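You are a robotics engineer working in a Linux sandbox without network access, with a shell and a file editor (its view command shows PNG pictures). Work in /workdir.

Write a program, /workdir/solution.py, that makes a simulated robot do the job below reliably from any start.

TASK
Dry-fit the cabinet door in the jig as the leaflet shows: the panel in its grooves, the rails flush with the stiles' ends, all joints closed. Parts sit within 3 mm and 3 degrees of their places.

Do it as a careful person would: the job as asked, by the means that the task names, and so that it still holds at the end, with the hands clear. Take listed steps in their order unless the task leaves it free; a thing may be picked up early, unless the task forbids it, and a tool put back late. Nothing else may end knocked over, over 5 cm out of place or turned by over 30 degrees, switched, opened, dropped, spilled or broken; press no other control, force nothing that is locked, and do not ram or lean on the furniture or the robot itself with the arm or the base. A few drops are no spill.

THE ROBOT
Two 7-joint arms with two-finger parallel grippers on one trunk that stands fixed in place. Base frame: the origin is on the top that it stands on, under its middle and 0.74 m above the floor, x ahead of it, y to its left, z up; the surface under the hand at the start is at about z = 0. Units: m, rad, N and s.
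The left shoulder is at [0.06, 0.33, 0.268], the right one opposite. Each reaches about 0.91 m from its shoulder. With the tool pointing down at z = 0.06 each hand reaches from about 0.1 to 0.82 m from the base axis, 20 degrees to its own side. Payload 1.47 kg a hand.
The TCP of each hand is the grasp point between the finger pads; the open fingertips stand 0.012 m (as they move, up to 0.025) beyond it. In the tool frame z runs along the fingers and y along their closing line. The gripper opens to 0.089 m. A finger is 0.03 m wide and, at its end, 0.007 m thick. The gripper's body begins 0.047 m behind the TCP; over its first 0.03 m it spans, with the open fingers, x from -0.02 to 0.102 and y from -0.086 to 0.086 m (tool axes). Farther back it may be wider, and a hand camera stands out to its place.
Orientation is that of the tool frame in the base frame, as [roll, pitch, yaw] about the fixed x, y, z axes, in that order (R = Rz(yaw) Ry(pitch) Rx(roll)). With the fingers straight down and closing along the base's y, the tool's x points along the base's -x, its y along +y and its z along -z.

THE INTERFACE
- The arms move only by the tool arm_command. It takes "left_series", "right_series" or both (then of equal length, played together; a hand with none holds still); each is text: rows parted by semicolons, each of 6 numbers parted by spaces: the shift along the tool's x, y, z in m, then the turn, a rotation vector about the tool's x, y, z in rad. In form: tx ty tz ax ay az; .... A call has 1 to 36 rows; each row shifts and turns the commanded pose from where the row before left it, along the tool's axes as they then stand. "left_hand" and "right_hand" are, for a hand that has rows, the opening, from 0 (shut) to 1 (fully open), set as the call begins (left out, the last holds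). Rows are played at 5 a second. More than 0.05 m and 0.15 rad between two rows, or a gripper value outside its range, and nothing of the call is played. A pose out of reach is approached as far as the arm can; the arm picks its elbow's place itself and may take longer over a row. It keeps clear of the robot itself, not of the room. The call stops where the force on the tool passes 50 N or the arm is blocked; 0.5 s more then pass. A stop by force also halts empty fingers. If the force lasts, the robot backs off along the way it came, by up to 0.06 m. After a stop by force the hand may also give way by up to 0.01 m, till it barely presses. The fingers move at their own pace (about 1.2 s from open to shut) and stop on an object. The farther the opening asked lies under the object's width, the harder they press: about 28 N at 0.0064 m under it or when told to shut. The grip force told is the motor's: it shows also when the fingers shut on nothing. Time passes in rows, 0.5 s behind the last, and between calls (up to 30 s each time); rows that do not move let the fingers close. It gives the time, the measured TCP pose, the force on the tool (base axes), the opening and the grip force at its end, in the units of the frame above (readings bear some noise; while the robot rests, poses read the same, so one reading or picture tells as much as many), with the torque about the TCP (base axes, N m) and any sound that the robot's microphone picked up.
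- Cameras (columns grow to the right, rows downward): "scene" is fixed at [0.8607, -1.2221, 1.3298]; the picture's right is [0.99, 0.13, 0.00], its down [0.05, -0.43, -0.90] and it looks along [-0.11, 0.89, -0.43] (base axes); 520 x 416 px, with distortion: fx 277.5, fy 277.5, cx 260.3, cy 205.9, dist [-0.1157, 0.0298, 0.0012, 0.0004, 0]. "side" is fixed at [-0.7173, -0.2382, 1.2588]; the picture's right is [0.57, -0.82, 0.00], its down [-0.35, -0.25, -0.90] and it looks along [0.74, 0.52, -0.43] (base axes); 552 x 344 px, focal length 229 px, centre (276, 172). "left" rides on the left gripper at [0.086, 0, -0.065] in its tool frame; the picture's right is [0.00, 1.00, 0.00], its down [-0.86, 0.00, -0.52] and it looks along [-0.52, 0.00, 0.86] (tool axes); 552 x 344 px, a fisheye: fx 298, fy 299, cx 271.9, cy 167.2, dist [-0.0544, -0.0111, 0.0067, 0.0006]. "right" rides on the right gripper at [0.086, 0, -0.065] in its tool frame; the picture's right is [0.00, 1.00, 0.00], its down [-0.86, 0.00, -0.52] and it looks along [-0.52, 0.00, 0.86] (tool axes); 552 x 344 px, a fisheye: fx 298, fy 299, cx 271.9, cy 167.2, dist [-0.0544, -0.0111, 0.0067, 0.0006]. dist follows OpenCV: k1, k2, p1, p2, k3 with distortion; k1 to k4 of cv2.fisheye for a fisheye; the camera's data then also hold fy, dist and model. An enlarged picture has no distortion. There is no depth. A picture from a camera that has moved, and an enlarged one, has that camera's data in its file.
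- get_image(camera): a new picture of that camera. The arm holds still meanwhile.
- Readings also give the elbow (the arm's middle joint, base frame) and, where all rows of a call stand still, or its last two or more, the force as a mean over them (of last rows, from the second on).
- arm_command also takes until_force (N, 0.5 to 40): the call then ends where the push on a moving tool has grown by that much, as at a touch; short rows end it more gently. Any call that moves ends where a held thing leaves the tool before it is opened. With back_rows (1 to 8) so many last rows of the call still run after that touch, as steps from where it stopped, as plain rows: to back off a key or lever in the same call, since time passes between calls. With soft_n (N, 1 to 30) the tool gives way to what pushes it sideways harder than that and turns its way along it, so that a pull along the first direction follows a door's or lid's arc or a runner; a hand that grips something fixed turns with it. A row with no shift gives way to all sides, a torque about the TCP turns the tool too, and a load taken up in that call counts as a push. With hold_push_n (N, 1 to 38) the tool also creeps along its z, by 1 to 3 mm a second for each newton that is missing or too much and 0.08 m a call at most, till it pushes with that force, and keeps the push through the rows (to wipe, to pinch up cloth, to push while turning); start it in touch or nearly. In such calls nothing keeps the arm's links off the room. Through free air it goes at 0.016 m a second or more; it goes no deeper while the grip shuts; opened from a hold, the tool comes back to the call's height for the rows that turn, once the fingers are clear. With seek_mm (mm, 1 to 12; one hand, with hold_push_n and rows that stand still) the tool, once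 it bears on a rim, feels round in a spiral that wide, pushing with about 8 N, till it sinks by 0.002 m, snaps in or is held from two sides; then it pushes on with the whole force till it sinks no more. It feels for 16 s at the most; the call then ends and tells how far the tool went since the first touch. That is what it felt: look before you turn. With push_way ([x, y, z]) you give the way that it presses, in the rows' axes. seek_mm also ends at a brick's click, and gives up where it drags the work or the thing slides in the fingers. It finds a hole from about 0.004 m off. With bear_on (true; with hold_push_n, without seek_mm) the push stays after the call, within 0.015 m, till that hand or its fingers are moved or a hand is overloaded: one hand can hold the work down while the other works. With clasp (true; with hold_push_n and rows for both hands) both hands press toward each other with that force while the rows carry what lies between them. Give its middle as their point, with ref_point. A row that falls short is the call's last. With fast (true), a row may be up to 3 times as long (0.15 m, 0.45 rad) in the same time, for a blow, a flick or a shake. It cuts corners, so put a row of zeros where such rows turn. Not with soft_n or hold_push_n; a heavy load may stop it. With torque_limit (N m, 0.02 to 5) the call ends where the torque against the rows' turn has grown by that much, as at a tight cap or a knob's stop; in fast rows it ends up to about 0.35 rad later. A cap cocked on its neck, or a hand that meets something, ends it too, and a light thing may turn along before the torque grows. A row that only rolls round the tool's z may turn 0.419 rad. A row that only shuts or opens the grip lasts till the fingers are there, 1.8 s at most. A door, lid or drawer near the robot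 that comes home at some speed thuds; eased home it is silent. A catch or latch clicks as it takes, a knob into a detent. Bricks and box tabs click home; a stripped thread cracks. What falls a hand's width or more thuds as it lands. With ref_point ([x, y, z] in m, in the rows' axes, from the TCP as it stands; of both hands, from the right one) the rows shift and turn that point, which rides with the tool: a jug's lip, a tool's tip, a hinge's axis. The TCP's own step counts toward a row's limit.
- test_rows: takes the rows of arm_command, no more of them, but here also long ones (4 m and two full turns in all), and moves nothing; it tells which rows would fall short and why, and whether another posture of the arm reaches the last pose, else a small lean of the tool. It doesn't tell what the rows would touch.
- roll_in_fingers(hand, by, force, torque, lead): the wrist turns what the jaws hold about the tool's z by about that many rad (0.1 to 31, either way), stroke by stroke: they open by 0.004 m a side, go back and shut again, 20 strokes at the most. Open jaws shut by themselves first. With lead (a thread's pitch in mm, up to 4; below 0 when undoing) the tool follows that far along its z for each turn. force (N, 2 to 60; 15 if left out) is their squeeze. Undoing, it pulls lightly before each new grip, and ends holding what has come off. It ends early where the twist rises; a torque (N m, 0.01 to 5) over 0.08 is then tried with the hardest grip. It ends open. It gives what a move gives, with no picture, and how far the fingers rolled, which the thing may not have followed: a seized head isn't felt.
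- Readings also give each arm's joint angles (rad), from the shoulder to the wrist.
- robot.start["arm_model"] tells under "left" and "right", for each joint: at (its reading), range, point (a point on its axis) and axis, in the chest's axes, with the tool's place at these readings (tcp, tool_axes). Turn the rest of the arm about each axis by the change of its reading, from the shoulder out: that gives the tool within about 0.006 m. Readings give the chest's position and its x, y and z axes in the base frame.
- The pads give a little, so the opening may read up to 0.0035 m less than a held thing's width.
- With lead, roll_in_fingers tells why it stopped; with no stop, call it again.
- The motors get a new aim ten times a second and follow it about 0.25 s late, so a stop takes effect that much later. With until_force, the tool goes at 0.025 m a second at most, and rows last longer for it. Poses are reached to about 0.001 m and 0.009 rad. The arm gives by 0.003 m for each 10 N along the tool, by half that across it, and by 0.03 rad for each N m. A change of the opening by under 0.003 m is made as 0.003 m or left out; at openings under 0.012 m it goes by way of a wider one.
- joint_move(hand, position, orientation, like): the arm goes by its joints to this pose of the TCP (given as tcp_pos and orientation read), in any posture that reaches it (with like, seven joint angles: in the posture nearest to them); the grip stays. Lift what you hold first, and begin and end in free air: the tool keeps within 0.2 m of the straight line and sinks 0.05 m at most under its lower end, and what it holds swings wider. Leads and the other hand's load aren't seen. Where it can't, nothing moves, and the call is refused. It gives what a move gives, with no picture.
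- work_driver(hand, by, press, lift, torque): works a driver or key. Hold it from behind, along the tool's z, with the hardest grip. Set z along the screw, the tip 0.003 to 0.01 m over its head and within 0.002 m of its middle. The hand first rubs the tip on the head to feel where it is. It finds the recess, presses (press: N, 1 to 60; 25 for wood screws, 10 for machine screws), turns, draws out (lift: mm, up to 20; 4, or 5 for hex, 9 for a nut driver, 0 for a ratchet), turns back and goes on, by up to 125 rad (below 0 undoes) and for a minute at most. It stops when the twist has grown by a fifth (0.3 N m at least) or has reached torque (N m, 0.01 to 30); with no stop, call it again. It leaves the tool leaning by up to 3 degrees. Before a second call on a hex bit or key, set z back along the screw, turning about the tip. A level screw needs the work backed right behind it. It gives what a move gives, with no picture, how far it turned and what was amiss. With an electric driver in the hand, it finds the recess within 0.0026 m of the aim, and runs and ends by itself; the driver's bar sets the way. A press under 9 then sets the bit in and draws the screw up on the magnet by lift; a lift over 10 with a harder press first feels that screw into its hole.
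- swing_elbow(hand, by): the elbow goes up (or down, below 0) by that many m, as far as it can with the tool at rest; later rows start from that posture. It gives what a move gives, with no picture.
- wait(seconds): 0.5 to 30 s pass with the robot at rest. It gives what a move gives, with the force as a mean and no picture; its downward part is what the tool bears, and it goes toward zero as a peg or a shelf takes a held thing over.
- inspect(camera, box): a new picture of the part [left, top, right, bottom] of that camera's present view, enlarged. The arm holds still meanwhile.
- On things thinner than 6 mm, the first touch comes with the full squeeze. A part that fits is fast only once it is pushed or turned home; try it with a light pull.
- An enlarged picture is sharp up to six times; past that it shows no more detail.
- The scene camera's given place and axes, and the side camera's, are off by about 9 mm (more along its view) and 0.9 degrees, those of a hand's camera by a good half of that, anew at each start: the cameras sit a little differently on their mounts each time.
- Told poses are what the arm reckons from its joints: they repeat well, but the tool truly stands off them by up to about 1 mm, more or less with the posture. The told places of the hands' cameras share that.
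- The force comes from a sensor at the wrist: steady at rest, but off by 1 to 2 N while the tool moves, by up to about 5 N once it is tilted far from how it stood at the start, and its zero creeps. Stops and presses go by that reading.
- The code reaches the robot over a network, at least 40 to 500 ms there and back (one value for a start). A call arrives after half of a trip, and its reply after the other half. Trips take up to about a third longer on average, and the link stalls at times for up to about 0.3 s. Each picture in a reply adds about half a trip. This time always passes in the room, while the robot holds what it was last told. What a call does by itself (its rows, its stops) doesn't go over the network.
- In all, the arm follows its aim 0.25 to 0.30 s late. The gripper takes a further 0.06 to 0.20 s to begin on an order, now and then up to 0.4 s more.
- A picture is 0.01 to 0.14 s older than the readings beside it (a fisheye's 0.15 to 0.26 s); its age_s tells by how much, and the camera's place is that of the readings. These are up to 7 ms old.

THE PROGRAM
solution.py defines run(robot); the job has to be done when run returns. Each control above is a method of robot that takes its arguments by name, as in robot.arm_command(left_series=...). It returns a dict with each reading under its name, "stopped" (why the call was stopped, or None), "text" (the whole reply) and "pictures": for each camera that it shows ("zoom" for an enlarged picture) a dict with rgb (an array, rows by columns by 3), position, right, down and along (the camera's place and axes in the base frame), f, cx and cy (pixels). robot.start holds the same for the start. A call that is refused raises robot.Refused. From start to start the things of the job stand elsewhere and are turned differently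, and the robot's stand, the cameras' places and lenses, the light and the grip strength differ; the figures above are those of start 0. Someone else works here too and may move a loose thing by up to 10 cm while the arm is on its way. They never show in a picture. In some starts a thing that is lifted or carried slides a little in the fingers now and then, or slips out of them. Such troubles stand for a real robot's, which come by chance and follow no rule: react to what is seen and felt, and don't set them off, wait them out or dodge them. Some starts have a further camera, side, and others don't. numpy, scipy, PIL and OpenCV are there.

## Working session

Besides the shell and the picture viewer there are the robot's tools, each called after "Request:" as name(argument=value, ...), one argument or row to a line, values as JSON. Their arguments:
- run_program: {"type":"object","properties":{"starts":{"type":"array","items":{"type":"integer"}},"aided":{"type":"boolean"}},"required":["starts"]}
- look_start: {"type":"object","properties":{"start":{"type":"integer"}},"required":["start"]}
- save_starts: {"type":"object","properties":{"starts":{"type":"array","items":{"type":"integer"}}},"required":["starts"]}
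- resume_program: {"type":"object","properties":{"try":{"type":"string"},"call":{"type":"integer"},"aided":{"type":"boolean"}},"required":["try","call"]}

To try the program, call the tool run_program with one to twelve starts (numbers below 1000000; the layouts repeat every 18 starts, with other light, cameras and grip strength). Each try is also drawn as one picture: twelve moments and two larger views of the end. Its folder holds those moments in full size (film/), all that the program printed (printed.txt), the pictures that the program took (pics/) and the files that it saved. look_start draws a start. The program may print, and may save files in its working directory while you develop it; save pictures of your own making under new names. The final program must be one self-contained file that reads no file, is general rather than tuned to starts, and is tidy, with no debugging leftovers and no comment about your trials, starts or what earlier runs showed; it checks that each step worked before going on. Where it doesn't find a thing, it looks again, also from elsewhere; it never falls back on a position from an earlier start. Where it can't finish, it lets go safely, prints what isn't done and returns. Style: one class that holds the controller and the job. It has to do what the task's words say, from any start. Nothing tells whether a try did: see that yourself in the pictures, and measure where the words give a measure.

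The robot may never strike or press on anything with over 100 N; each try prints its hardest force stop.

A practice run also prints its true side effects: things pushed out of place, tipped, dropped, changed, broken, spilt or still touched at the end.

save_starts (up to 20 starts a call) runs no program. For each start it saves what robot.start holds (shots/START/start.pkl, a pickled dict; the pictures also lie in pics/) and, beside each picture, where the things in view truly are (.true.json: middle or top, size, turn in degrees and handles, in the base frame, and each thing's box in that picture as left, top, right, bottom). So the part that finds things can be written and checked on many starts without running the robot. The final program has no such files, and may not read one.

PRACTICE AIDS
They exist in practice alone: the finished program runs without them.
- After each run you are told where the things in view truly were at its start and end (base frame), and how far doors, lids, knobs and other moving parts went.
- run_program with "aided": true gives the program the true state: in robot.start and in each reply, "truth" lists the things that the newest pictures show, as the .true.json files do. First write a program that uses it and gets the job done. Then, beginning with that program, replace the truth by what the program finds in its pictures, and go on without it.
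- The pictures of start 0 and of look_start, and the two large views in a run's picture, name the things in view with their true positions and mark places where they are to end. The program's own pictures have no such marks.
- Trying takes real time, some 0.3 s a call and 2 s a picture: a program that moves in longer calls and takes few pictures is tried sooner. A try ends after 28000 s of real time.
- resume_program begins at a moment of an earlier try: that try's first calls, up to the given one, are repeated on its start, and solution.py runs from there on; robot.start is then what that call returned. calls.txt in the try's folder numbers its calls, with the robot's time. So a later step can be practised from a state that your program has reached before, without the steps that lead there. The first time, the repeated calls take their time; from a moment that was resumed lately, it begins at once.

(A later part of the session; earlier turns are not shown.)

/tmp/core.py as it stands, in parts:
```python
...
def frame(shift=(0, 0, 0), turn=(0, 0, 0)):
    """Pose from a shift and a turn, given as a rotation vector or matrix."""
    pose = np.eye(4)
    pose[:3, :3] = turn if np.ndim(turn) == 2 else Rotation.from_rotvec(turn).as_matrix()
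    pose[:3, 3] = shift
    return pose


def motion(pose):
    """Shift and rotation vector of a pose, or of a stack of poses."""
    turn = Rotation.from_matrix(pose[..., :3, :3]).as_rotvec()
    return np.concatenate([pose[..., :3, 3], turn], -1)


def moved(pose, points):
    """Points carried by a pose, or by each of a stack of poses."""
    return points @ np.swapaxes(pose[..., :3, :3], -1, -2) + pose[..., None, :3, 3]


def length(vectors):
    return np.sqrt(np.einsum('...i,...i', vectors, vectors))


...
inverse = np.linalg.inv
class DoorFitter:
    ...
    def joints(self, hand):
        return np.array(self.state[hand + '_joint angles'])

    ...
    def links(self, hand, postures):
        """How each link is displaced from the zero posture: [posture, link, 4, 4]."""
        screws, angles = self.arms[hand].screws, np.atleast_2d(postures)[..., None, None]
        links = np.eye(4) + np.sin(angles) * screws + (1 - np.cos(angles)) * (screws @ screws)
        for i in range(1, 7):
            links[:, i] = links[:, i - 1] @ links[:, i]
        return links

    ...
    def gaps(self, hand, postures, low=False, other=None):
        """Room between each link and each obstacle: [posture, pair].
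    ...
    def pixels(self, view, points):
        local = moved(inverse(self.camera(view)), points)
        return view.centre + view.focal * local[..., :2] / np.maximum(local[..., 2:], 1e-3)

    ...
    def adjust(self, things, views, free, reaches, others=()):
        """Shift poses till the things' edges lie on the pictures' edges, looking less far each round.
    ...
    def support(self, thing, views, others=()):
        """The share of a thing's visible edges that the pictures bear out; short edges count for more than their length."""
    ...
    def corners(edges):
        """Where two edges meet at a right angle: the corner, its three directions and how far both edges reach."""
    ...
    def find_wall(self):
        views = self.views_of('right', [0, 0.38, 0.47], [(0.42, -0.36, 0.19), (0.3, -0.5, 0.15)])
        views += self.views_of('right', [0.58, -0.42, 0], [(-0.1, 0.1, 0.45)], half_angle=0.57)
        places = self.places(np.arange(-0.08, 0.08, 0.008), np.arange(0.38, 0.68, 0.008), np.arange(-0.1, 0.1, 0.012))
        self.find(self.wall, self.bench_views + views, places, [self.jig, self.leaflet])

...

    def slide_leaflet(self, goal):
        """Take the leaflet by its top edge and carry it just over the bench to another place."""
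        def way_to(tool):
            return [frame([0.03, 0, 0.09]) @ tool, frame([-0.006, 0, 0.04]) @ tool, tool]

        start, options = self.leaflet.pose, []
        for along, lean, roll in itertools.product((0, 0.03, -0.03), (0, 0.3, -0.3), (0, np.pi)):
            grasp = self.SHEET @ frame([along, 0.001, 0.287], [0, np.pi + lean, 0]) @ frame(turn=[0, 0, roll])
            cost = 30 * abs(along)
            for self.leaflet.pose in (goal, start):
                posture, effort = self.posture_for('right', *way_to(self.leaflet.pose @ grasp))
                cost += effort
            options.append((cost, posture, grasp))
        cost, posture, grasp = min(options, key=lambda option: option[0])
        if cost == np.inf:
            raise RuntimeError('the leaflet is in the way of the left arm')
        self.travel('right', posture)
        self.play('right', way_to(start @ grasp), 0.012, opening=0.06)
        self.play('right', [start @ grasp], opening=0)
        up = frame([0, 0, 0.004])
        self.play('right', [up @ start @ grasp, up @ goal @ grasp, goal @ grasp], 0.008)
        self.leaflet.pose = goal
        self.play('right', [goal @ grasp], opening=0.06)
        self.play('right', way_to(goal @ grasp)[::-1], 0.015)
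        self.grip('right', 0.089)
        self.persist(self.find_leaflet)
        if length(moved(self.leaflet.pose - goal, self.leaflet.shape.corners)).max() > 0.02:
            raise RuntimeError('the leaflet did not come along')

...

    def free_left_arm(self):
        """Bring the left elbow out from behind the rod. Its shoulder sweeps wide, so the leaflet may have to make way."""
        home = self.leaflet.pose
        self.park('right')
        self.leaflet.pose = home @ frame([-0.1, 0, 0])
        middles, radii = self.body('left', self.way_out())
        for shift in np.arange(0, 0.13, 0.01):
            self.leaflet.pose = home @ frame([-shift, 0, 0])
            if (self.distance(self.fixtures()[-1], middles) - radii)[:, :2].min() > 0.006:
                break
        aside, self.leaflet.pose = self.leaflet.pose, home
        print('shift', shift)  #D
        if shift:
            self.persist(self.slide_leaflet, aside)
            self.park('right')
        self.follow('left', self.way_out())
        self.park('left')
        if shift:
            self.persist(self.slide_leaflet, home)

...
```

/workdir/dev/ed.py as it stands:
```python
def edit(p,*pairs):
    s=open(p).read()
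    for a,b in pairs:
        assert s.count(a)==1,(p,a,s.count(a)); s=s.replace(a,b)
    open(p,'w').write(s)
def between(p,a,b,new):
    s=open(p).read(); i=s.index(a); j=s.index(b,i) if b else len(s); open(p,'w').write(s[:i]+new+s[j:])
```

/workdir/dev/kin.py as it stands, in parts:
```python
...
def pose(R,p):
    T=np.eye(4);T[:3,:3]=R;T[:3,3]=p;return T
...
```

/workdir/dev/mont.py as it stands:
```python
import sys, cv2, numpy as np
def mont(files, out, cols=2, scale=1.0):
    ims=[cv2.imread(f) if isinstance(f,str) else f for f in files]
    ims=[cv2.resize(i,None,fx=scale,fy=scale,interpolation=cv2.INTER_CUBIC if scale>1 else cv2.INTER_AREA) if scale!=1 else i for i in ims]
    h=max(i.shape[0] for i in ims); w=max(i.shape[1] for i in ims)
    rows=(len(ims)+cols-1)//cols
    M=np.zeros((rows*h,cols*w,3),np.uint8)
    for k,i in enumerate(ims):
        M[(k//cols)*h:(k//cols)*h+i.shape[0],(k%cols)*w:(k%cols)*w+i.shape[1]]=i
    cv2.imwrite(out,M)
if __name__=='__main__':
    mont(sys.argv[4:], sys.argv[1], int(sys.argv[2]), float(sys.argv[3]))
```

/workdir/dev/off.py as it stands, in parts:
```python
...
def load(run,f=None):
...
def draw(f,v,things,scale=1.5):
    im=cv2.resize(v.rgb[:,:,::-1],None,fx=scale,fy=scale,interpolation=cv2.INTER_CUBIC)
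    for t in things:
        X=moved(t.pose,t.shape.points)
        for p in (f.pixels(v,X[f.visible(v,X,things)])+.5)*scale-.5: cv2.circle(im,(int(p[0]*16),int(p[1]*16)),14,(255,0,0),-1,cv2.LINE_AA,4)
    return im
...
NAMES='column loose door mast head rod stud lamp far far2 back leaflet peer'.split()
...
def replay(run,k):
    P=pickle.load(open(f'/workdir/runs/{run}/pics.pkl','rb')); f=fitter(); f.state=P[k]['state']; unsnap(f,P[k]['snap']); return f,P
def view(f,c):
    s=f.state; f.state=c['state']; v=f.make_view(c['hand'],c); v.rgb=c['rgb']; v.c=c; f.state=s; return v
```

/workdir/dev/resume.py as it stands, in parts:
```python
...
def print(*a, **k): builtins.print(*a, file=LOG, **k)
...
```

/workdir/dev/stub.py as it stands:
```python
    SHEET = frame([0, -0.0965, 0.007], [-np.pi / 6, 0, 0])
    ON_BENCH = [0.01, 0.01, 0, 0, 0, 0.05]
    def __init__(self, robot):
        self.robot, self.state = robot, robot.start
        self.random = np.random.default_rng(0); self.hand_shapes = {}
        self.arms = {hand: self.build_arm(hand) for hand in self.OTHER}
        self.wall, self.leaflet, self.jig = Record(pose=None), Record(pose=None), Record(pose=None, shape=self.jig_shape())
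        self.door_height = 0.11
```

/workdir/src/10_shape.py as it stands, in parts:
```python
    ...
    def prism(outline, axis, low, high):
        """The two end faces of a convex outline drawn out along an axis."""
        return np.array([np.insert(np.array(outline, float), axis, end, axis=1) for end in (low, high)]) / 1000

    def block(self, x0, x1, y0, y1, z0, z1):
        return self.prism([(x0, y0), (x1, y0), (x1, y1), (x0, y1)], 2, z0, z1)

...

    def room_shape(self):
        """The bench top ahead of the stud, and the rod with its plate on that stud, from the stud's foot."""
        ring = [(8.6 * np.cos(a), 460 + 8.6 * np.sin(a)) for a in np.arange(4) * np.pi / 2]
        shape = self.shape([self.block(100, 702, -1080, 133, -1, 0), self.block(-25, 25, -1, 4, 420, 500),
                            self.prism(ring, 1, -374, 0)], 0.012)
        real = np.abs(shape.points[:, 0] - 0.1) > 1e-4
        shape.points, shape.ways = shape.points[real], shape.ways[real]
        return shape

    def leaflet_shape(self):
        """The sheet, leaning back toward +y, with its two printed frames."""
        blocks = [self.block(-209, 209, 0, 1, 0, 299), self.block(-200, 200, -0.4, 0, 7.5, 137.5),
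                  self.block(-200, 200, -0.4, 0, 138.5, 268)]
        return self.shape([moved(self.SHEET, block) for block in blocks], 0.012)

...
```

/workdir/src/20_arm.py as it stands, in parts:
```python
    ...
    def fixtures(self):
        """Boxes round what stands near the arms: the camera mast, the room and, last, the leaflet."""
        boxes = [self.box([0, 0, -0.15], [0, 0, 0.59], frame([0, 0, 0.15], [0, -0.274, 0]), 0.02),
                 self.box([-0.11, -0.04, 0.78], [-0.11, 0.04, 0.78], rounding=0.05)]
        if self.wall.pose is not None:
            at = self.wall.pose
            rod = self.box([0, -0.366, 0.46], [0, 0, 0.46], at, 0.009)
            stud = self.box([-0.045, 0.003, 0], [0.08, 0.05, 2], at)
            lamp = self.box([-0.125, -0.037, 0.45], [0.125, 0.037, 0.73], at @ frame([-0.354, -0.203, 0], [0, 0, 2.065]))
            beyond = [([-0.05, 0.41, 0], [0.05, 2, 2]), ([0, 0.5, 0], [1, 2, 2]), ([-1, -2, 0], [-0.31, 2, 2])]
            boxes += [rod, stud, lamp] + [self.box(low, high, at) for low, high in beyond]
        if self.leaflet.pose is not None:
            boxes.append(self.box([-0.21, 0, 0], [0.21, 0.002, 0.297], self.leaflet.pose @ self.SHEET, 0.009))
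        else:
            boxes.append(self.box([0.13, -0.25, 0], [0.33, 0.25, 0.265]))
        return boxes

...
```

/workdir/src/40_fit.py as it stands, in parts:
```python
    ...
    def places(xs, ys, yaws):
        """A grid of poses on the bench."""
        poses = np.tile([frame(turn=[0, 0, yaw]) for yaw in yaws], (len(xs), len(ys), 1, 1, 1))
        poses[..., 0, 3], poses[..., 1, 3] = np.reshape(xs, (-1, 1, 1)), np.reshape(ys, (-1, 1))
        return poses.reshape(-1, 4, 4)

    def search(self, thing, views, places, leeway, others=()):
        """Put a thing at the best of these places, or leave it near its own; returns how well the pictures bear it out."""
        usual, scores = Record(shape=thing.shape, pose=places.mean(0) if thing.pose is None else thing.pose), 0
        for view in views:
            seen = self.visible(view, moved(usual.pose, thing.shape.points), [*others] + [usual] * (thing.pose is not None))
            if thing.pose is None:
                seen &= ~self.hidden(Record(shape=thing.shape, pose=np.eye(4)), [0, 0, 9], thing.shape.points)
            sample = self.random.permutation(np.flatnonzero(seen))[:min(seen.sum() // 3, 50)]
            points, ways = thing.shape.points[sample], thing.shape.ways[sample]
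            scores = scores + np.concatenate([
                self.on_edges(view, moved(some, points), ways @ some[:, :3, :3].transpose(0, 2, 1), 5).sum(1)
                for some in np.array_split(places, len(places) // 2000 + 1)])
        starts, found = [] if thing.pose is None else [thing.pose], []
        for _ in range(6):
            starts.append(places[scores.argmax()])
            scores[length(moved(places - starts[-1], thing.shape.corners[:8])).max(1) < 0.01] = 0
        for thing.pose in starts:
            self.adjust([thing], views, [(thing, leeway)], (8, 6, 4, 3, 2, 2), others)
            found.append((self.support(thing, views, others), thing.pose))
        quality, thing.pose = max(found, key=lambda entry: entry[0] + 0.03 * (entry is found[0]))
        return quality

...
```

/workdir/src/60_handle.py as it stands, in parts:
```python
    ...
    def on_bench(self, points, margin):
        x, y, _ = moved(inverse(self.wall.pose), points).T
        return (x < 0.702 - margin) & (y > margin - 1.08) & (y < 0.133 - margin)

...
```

View /tmp/m.png

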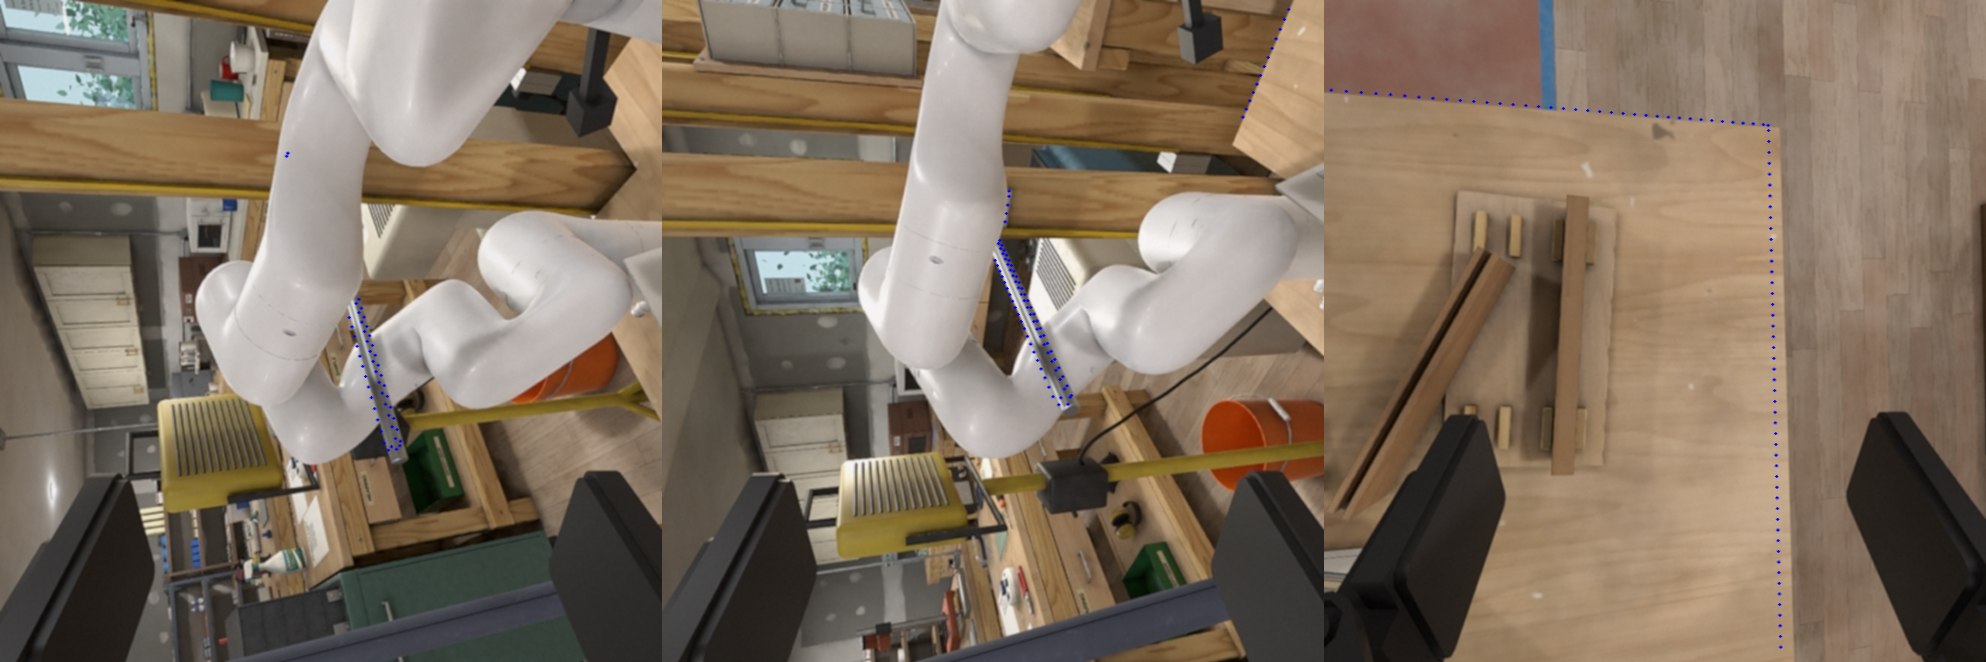

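```bash
cd /workdir; cat > /tmp/a.py <<'E'
from off import *
from builtins import print
import os
for run in sorted(glob.glob('/workdir/runs/031_*')):
    run=os.path.basename(run)
    f,P=replay(run,9)
    T=pickle.load(open(f'/workdir/runs/{run}/trace.pkl','rb'))
    best={}
    for n,c,s,st in T:
        if 'free_left_arm' in st and 'follow' in st and 'park' not in st and 'slide_leaflet' not in st:
            f.state=s; g=f.gaps('left',f.joints('left'))[0].reshape(7,-1)
            for l in range(7):
                for o in (3,4,5,6,7):
                    if g[l,o]<best.get((l,NAMES[o]),(.035,))[0]: best[l,NAMES[o]]=(round(float(g[l,o]),3),round(float(f.joints('left')[0]),2))
    print(run,motion(f.wall.pose)[[0,1,5]],best)
E
dev/py /tmp/a.py
```

```text
031_start1 [-0.0002  0.6225 -0.003 ] {(1, 'rod'): (0.015, -1.54)}
031_start10 [-0.0016  0.521   0.    ] {(2, 'rod'): (0.021, -1.18), (2, 'mast'): (0.029, -1.11), (1, 'rod'): (0.015, -1.57)}
031_start11 [-0.0009  0.5278 -0.0003] {(2, 'mast'): (0.034, -1.28), (2, 'rod'): (0.027, -1.28), (1, 'rod'): (0.015, -1.63)}
031_start13 [-0.0001  0.5213 -0.0031] {(2, 'mast'): (0.029, -1.25), (2, 'rod'): (0.024, -1.25), (1, 'rod'): (0.014, -1.51)}
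031_start15 [ 0.0012  0.525  -0.0079] {(2, 'rod'): (0.023, -1.19), (2, 'mast'): (0.03, -1.14), (1, 'rod'): (0.014, -1.6)}
031_start16 [-0.0015  0.5225 -0.0013] {(1, 'rod'): (0.017, -1.46)}
031_start17 [-0.0033  0.5335  0.0014] {(2, 'rod'): (0.018, -1.38), (2, 'mast'): (0.032, -1.16), (1, 'rod'): (0.029, -1.36)}
031_start6 [ 0.0004  0.5214 -0.0028] {}
031_start8 [-0.0018  0.5307  0.0002] {(2, 'mast'): (0.034, -1.25), (2, 'rod'): (0.028, -1.25), (1, 'rod'): (0.017, -1.48)}
031_start9 [ 0.0016  0.5216 -0.0034] {(2, 'rod'): (0.022, -1.16), (2, 'mast'): (0.03, -1.27), (1, 'rod'): (0.011, -1.55)}
```

```bash
cd /workdir && cat > dev/t_wall.py <<'E'
from off import *
from builtins import print
import os
from multiprocessing import Pool
def job(run):
    f,P=replay(run,9)
    V=[view(f,P[k]) for k in range(9)]
    f.leaflet.pose=P[6]['snap']['leaf']
    O=[f.jig,f.leaflet]; p0=f.wall.pose; out=[run,motion(p0)[[0,1,5]],round(f.support(f.wall,V,O),2)]
    R=[]
    for dx,dy in ((0,0),(0,.008),(0,-.008),(0,.016),(0,-.016),(.008,0),(-.008,0)):
        f.wall.pose=p0@frame([dx,dy,0]); f.adjust([f.wall],V,[(f.wall,f.ON_BENCH)],(8,6,4,3,2,2),O); R.append((round(f.support(f.wall,V,O),2),f.wall.pose))
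    q,f.wall.pose=max(R,key=lambda r:r[0])
    out+=[motion(f.wall.pose)[[0,1,5]],q,[round(float(f.support(f.wall,[v],O)),2) for v in V[6:]]]
    ims=[]
    for v in V[6:8]:
        im=draw(f,v,[f.wall],4); u,w=(f.pixels(v,moved(f.wall.pose,np.array([[0,-.374,.46]])))[0]*4).astype(int)
        ims.append(cv2.getRectSubPix(im,(170,170),(float(u),float(w))))
    return out,np.vstack(ims)
runs=[os.path.basename(r) for r in sorted(glob.glob('/workdir/runs/031_*')+glob.glob('/workdir/runs/024_*'))]
with Pool(4) as p: R=p.map(job,runs)
for o,_ in R: print(*o)
I=[i for _,i in R]; cv2.imwrite('/tmp/m.png',np.vstack([np.hstack(I[:9]),np.hstack(I[9:18])]))
E
nproc; dev/py dev/t_wall.py
```

```text
2
024_start0 [-0.0034  0.5188  0.0015] 0.74 [-0.0034  0.5188  0.0015] 0.74 [0.57, 0.6, 0.76]
024_start1 [-0.0008  0.6214 -0.0019] 0.68 [-0.0008  0.6214 -0.0019] 0.68 [0.47, 0.48, 0.79]
024_start14 [ 0.0011  0.5256 -0.0069] 0.67 [ 0.0011  0.5256 -0.007 ] 0.67 [0.54, 0.43, 0.57]
024_start2 [-0.0062  0.5301  0.0065] 0.57 [-0.0063  0.53    0.0065] 0.57 [0.63, 0.51, 0.02]
024_start3 [ 0.0028  0.5235 -0.0058] 0.58 [ 0.0023  0.533  -0.0047] 0.61 [0.32, 0.51, 0.19]
024_start4 [ 0.0004  0.5304 -0.0029] 0.6 [ 0.0004  0.5304 -0.0029] 0.6 [0.4, 0.52, 0.27]
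024_start5 [ 0.0006  0.5204 -0.0046] 0.6 [ 0.0006  0.5203 -0.0046] 0.6 [0.42, 0.54, 0.7]
024_start7 [ 0.0048  0.5263 -0.01  ] 0.66 [ 0.0048  0.5263 -0.0101] 0.66 [0.53, 0.46, 0.56]
031_start1 [-0.0002  0.6225 -0.003 ] 0.72 [-0.0002  0.6225 -0.003 ] 0.72 [0.52, 0.53, 0.73]
031_start10 [-0.0016  0.521   0.    ] 0.56 [-0.002   0.5342  0.0006] 0.59 [0.41, 0.61, 0.31]
031_start11 [-0.0009  0.5278 -0.0003] 0.67 [-0.001   0.5277 -0.0003] 0.67 [0.55, 0.61, 0.31]
031_start13 [-0.0001  0.5213 -0.0031] 0.66 [-0.0002  0.5294 -0.0027] 0.67 [0.44, 0.5, 0.28]
031_start15 [ 0.0012  0.525  -0.0079] 0.56 [ 0.0012  0.525  -0.008 ] 0.56 [0.5, 0.58, 0.56]
031_start16 [-0.0015  0.5225 -0.0013] 0.64 [-0.0017  0.5293 -0.0009] 0.66 [0.51, 0.56, 0.39]
031_start17 [-0.0033  0.5335  0.0014] 0.52 [-0.0032  0.5337  0.0012] 0.52 [0.41, 0.57, 0.11]
031_start6 [ 0.0004  0.5214 -0.0028] 0.62 [-0.001   0.5305 -0.0007] 0.64 [0.56, 0.61, 0.35]
031_start8 [-0.0018  0.5307  0.0002] 0.64 [-0.0018  0.5309  0.0001] 0.64 [0.41, 0.53, 0.29]
031_start9 [ 0.0016  0.5216 -0.0034] 0.68 [ 0.0003  0.5283 -0.0013] 0.72 [0.66, 0.66, 0.41]
```

View /tmp/m.png

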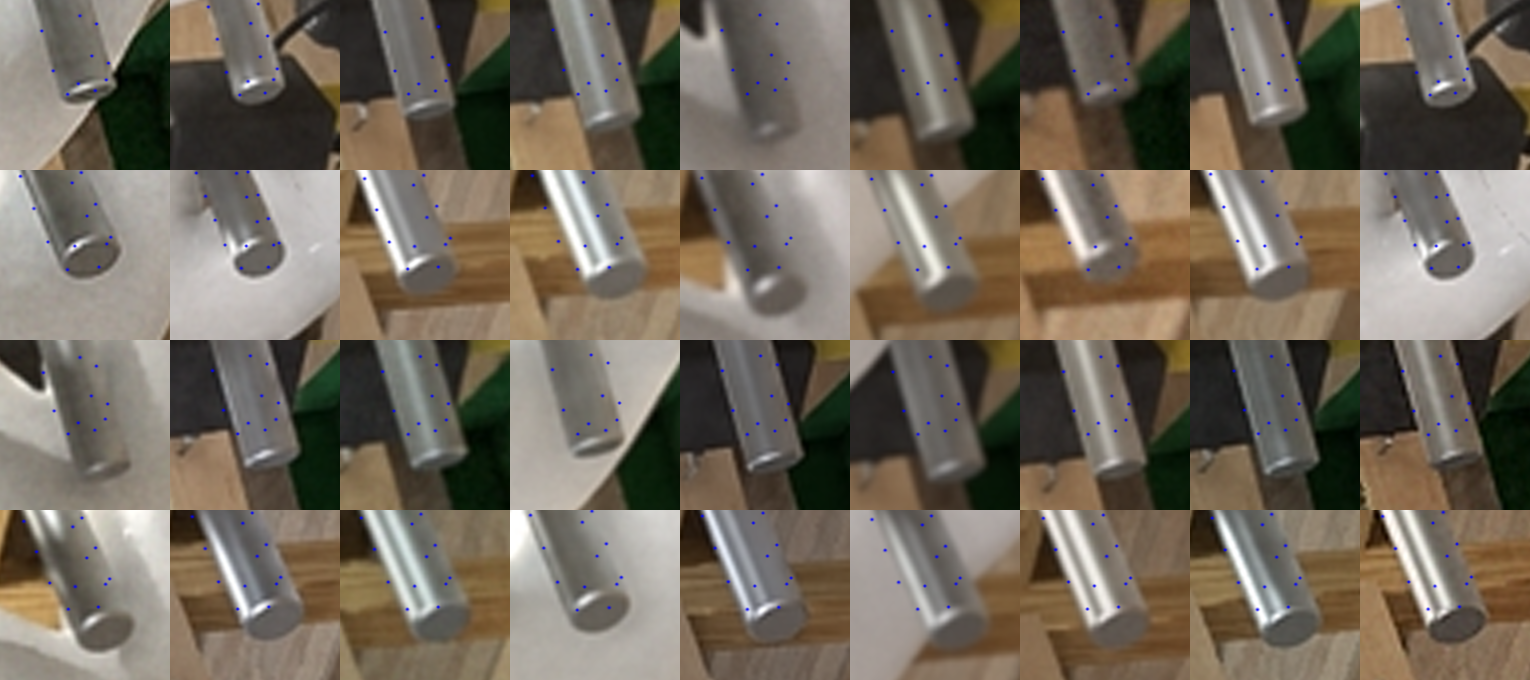

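```bash
cd /workdir && cat > /tmp/a.py <<'E'
from off import *
from builtins import print
import os
from multiprocessing import Pool
def sub(sh,m): s=Record(**vars(sh)); s.points,s.ways=sh.points[m],sh.ways[m]; return s
def job(run):
    f,P=replay(run,9)
    V=[view(f,P[k]) for k in range(9)]
    f.leaflet.pose=P[6]['snap']['leaf']
    O=[f.jig,f.leaflet]; p0=f.wall.pose; sh=f.wall.shape
    w=Record(shape=sub(sh,sh.points[:,1]<.13),pose=None); R=[]
    for dy in (0,-.01):
        w.pose=p0@frame([0,dy,0]); f.adjust([w],V,[(w,f.ON_BENCH)],(8,6,4,3,2,2),O); R.append((f.support(w,V,O),w.pose))
    q,p1=max(R,key=lambda r:r[0]); out=[run,motion(p1)[[0,1,5]],round(q,2)]
    a=np.arange(24)*np.pi/12
    tip=Record(**vars(sh)); tip.points=np.c_[.007*np.cos(a),np.full(24,-.374),.46+.007*np.sin(a)]; tip.ways=np.c_[-np.sin(a),0*a,np.cos(a)]
    for name,s in (('left',sub(sh,sh.points[:,1]>.13)),('tip',tip),('plate',sub(sh,(abs(sh.points[:,1])<.005)&(sh.points[:,2]>.3)))):
        ds=np.arange(-.02,.0201,.001); S=[f.support(Record(shape=s,pose=p1@frame([0,d,0])),V,O) for d in ds]
        out+=[name,round(ds[np.argmax(S)],3),round(max(S),2)]
    return out
runs=[os.path.basename(r) for r in sorted(glob.glob('/workdir/runs/031_*')+glob.glob('/workdir/runs/024_*'))]
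with Pool(2) as p:
    for o in p.map(job,runs): print(*o)
E
dev/py /tmp/a.py
```

```text
024_start0 [-0.0035  0.5183  0.0018] 0.74 left 0.003 0.77 tip -0.001 0.71 plate 0.009 0.64
024_start1 [-0.0009  0.6211 -0.0017] 0.77 left 0.009 0.86 tip -0.002 0.72 plate 0.006 0.57
024_start14 [ 0.0009  0.5251 -0.0066] 0.72 left 0.005 0.62 tip -0.006 0.66 plate 0.002 0.64
024_start2 [-0.0061  0.5156  0.0065] 0.58 left 0.015 0.73 tip 0.003 0.57 plate 0.013 0.48
024_start3 [ 0.0028  0.5234 -0.0056] 0.69 left 0.012 0.68 tip -0.005 0.57 plate 0.005 0.71
024_start4 [ 0.0017  0.5215 -0.0053] 0.66 left 0.011 0.74 tip -0.003 0.58 plate 0.004 0.65
024_start5 [ 0.0005  0.5202 -0.0045] 0.71 left 0.008 0.6 tip 0.0 0.61 plate -0.001 0.48
024_start7 [ 0.0048  0.5263 -0.0101] 0.69 left 0.007 0.6 tip -0.004 0.51 plate -0.02 0.44
031_start1 [-0.0003  0.6222 -0.0029] 0.78 left 0.008 0.84 tip -0.001 0.71 plate 0.005 0.57
031_start10 [-0.0017  0.5209  0.0001] 0.68 left 0.014 0.72 tip -0.001 0.69 plate 0.004 0.61
031_start11 [-0.0014  0.5172  0.0005] 0.7 left 0.01 0.81 tip 0.002 0.7 plate 0.013 0.51
031_start13 [-0.0002  0.5211 -0.003 ] 0.76 left 0.008 0.73 tip -0.001 0.66 plate -0.017 0.41
031_start15 [ 0.0008  0.5246 -0.0073] 0.63 left 0.014 0.56 tip -0.003 0.6 plate -0.001 0.59
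031_start16 [-0.0016  0.522  -0.0011] 0.71 left 0.006 0.79 tip -0.001 0.69 plate 0.009 0.57
031_start17 [-0.0026  0.5194 -0.    ] 0.57 left 0.016 0.69 tip 0.001 0.59 plate 0.007 0.58
031_start6 [ 0.0003  0.5213 -0.0027] 0.72 left 0.012 0.74 tip -0.004 0.71 plate 0.002 0.71
031_start8 [-0.0016  0.5195 -0.0003] 0.72 left 0.011 0.82 tip -0.001 0.68 plate 0.004 0.6
031_start9 [ 0.0014  0.5211 -0.0029] 0.75 left 0.008 0.77 tip -0.003 0.74 plate 0.004 0.72
```

```bash
cd /workdir && cat dev/ed.py && cat > /tmp/e.py <<'E'
from ed import *
between('src/10_shape.py','    def room_shape(self):','    def leaflet_shape','''    def room_shape(self):
        """The bench top's front and right edges, and the rod with its plate on the wall stud, from the stud's foot."""
        ring = np.array([(8.6 * np.cos(a), 460 + 8.6 * np.sin(a)) for a in np.arange(16) * np.pi / 8])
        shape = self.shape([self.block(100, 702, -1080, 143, -1, 0), self.block(-25, 25, 3, 8, 420, 500),
                            self.prism(ring[::4], 1, -375, 3), self.prism(ring, 1, -375.5, -375)], 0.012)
        real = (np.abs(shape.points[:, 0] - 0.1) > 1e-4) & (shape.points[:, 1] < 0.14)
        shape.points, shape.ways = shape.points[real], shape.ways[real]
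        return shape

''')
edit('src/20_arm.py',('[0, -0.366, 0.46]','[0, -0.371, 0.46]'))
edit('src/60_handle.py',('(y < 0.133 - margin)','(y < 0.143 - margin)'))
E
dev/py /tmp/e.py; python3 - <<'E'
s=open('/workdir/dev/t_wall.py').read()
a=s.index("    R=[]\n"); b=s.index("    out+=")
s=s[:a]+"    f.bench_views=V[:6]; it=iter([V[6:8],V[8:9]]); f.views_of=lambda *a,**k: next(it); f.find_wall(); q=round(f.support(f.wall,V,O),2)\n"+s[b:]
s=s.replace("Pool(4)","Pool(2)").replace("import os\n","import os,core; core.print=lambda *a,**k:0\n")
open('/workdir/dev/t_wall.py','w').write(s)
E
dev/py dev/t_wall.py
```

```text
def edit(p,*pairs):
    s=open(p).read()
    for a,b in pairs:
        assert s.count(a)==1,(p,a,s.count(a)); s=s.replace(a,b)
    open(p,'w').write(s)
def between(p,a,b,new):
    s=open(p).read(); i=s.index(a); j=s.index(b,i) if b else len(s); open(p,'w').write(s[:i]+new+s[j:])
024_start0 [-0.0034  0.5188  0.0015] 0.74 [-0.003   0.519   0.0008] 0.75 [0.64, 0.57, 0.76]
024_start1 [-0.0008  0.6214 -0.0019] 0.74 [-0.0011  0.5479 -0.0017] 0.59 [0.52, 0.4, 0.63]
024_start14 [ 0.0011  0.5256 -0.0069] 0.67 [ 0.0004  0.5246 -0.0055] 0.69 [0.45, 0.47, 0.61]
024_start2 [-0.0062  0.5301  0.0065] 0.47 [-0.0043  0.5182  0.0026] 0.56 [0.54, 0.45, 0.51]
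024_start3 [ 0.0028  0.5235 -0.0058] 0.66 [ 0.0024  0.523  -0.005 ] 0.67 [0.44, 0.51, 0.66]
024_start4 [ 0.0004  0.5304 -0.0029] 0.5 [ 0.0014  0.5212 -0.0048] 0.67 [0.52, 0.58, 0.69]
024_start5 [ 0.0006  0.5204 -0.0046] 0.7 [ 0.0006  0.5204 -0.0047] 0.7 [0.64, 0.62, 0.69]
024_start7 [ 0.0048  0.5263 -0.01  ] 0.64 [ 0.0048  0.5264 -0.0101] 0.64 [0.4, 0.45, 0.56]
031_start1 [-0.0002  0.6225 -0.003 ] 0.76 [-0.0006  0.5481 -0.0027] 0.61 [0.53, 0.42, 0.56]
031_start10 [-0.0016  0.521   0.    ] 0.69 [-0.0016  0.5214 -0.    ] 0.69 [0.6, 0.55, 0.71]
031_start11 [-0.0009  0.5278 -0.0003] 0.55 [-0.0014  0.517   0.0007] 0.67 [0.57, 0.49, 0.72]
031_start13 [-0.0001  0.5213 -0.0031] 0.72 [ 0.0001  0.5215 -0.0035] 0.72 [0.53, 0.55, 0.72]
031_start15 [ 0.0012  0.525  -0.0079] 0.57 [-0.      0.5238 -0.0058] 0.59 [0.49, 0.6, 0.6]
031_start16 [-0.0015  0.5225 -0.0013] 0.7 [-0.0017  0.522  -0.001 ] 0.71 [0.64, 0.55, 0.84]
031_start17 [-0.0033  0.5335  0.0014] 0.41 [-0.0028  0.519   0.0004] 0.59 [0.44, 0.61, 0.55]
031_start6 [ 0.0004  0.5214 -0.0028] 0.71 [ 0.0001  0.5211 -0.0023] 0.71 [0.57, 0.62, 0.81]
031_start8 [-0.0018  0.5307  0.0002] 0.54 [-0.0014  0.5198 -0.0006] 0.67 [0.48, 0.61, 0.78]
031_start9 [ 0.0016  0.5216 -0.0034] 0.74 [ 0.001   0.5208 -0.0023] 0.73 [0.59, 0.65, 0.85]
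```

```bash
cd /workdir && cat > /tmp/e.py <<'E'
from ed import *
edit('src/40_fit.py',('''        for _ in range(6):
            starts.append(places[scores.argmax()])
            scores[length(moved(places - starts[-1], thing.shape.corners[:8])).max(1) < 0.01] = 0
''','''        apart = max(0.01, length(thing.shape.high - thing.shape.low) / 35)
        for _ in range(6):
            starts.append(places[scores.argmax()])
            scores[length(moved(places - starts[-1], thing.shape.corners[:8])).max(1) < apart] = 0
'''))
E
dev/py /tmp/e.py; dev/py dev/t_wall.py | cut -c1-12,42-
```

```text
024_start0 [ [-0.003   0.519   0.0008] 0.75 [0.64, 0.57, 0.76]
024_start1 [ [-0.0004  0.622  -0.0026] 0.76 [0.67, 0.6, 0.78]
024_start14 7 [ 0.0004  0.5246 -0.0055] 0.69 [0.45, 0.47, 0.61]
024_start2 [ [-0.0043  0.5182  0.0026] 0.56 [0.54, 0.45, 0.51]
024_start3 [ [ 0.0024  0.523  -0.005 ] 0.67 [0.44, 0.51, 0.66]
024_start4 [[ 0.0014  0.5212 -0.0048] 0.67 [0.52, 0.58, 0.69]
024_start5 [[ 0.0006  0.5204 -0.0047] 0.7 [0.64, 0.62, 0.69]
024_start7 [ [ 0.0048  0.5264 -0.0101] 0.64 [0.4, 0.45, 0.56]
031_start1 [ [-0.0001  0.6225 -0.0032] 0.77 [0.7, 0.59, 0.73]
031_start10 9 [-0.0016  0.5214 -0.    ] 0.69 [0.6, 0.55, 0.71]
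031_start11 5 [-0.0014  0.517   0.0007] 0.67 [0.57, 0.49, 0.72]
031_start13 2 [ 0.0001  0.5215 -0.0035] 0.72 [0.53, 0.55, 0.72]
031_start15 7 [-0.      0.5238 -0.0058] 0.59 [0.49, 0.6, 0.6]
031_start16  [-0.0017  0.522  -0.001 ] 0.71 [0.64, 0.55, 0.84]
031_start17 1 [-0.0028  0.519   0.0004] 0.59 [0.44, 0.61, 0.55]
031_start6 [ [ 0.0001  0.5211 -0.0023] 0.71 [0.57, 0.62, 0.81]
031_start8 [ [-0.0014  0.5198 -0.0006] 0.67 [0.48, 0.61, 0.78]
031_start9 [ [ 0.001   0.5208 -0.0023] 0.73 [0.59, 0.65, 0.85]
```

```bash
cd /workdir; cat > /tmp/a.py <<'E'
from off import *
from builtins import print
for run,k,h,q in (('031_start6',11,'right',[1.857, -1.056, -0.003, 2.861, -0.606, 1.271, 0.422]),('031_start6',13,'right',[1.895, -1.042, -0.024, 2.854, -0.632, 1.29, 0.454]),('031_start1',13,'left',[-0.187, 0.415, -0.129, 1.325, 0.059, 1.405, -0.171]),('031_start1',15,'left',[-0.187, 0.415, -0.129, 1.325, 0.059, 1.405, -0.171])):
    f,P=replay(run,k); s=1 if h=='left' else -1
    c=moved(f.leaflet.pose@f.SHEET,np.array([[s*.21,0,.299],[s*.21,0,.27]]))
    L=f.links(h,np.array(q))[0]
    print(run,c[0],moved(inverse(L[0]),c)-f.arms[h].foot, moved(inverse(L[1]),c)[0]-f.arms[h].foot)
E
dev/py /tmp/a.py; dev/py dev/mont.py /tmp/m.png 2 1.4 runs/031_start6/film/05_105s.png runs/031_start1/film/08_*.png; ls runs/031_start6/pics | head; ls shots/*/pics/*side.png | wc -l
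```

```text
031_start6 [ 0.0978 -0.2863  0.2659] [[ 0.0313 -0.0486  0.2659]
 [ 0.0265 -0.0623  0.2408]] [ 0.0136 -0.0486  0.2398]
031_start6 [ 0.0978 -0.2863  0.2659] [[ 0.0294 -0.0497  0.2659]
 [ 0.0241 -0.0632  0.2408]] [ 0.013  -0.0497  0.2416]
031_start1 [0.1098 0.2451 0.2659] [[ 0.0331 -0.0927  0.2659]
 [ 0.0476 -0.0934  0.2408]] [ 0.0311 -0.0927  0.2795]
031_start1 [0.1098 0.2451 0.2659] [[ 0.0331 -0.0927  0.2659]
 [ 0.0476 -0.0934  0.2408]] [ 0.0311 -0.0927  0.2795]
000_left.json
000_left.png
000_right.json
000_right.png
000_scene.json
000_scene.png
000_side.json
000_side.png
003_zoom.json
003_zoom.png
53
```

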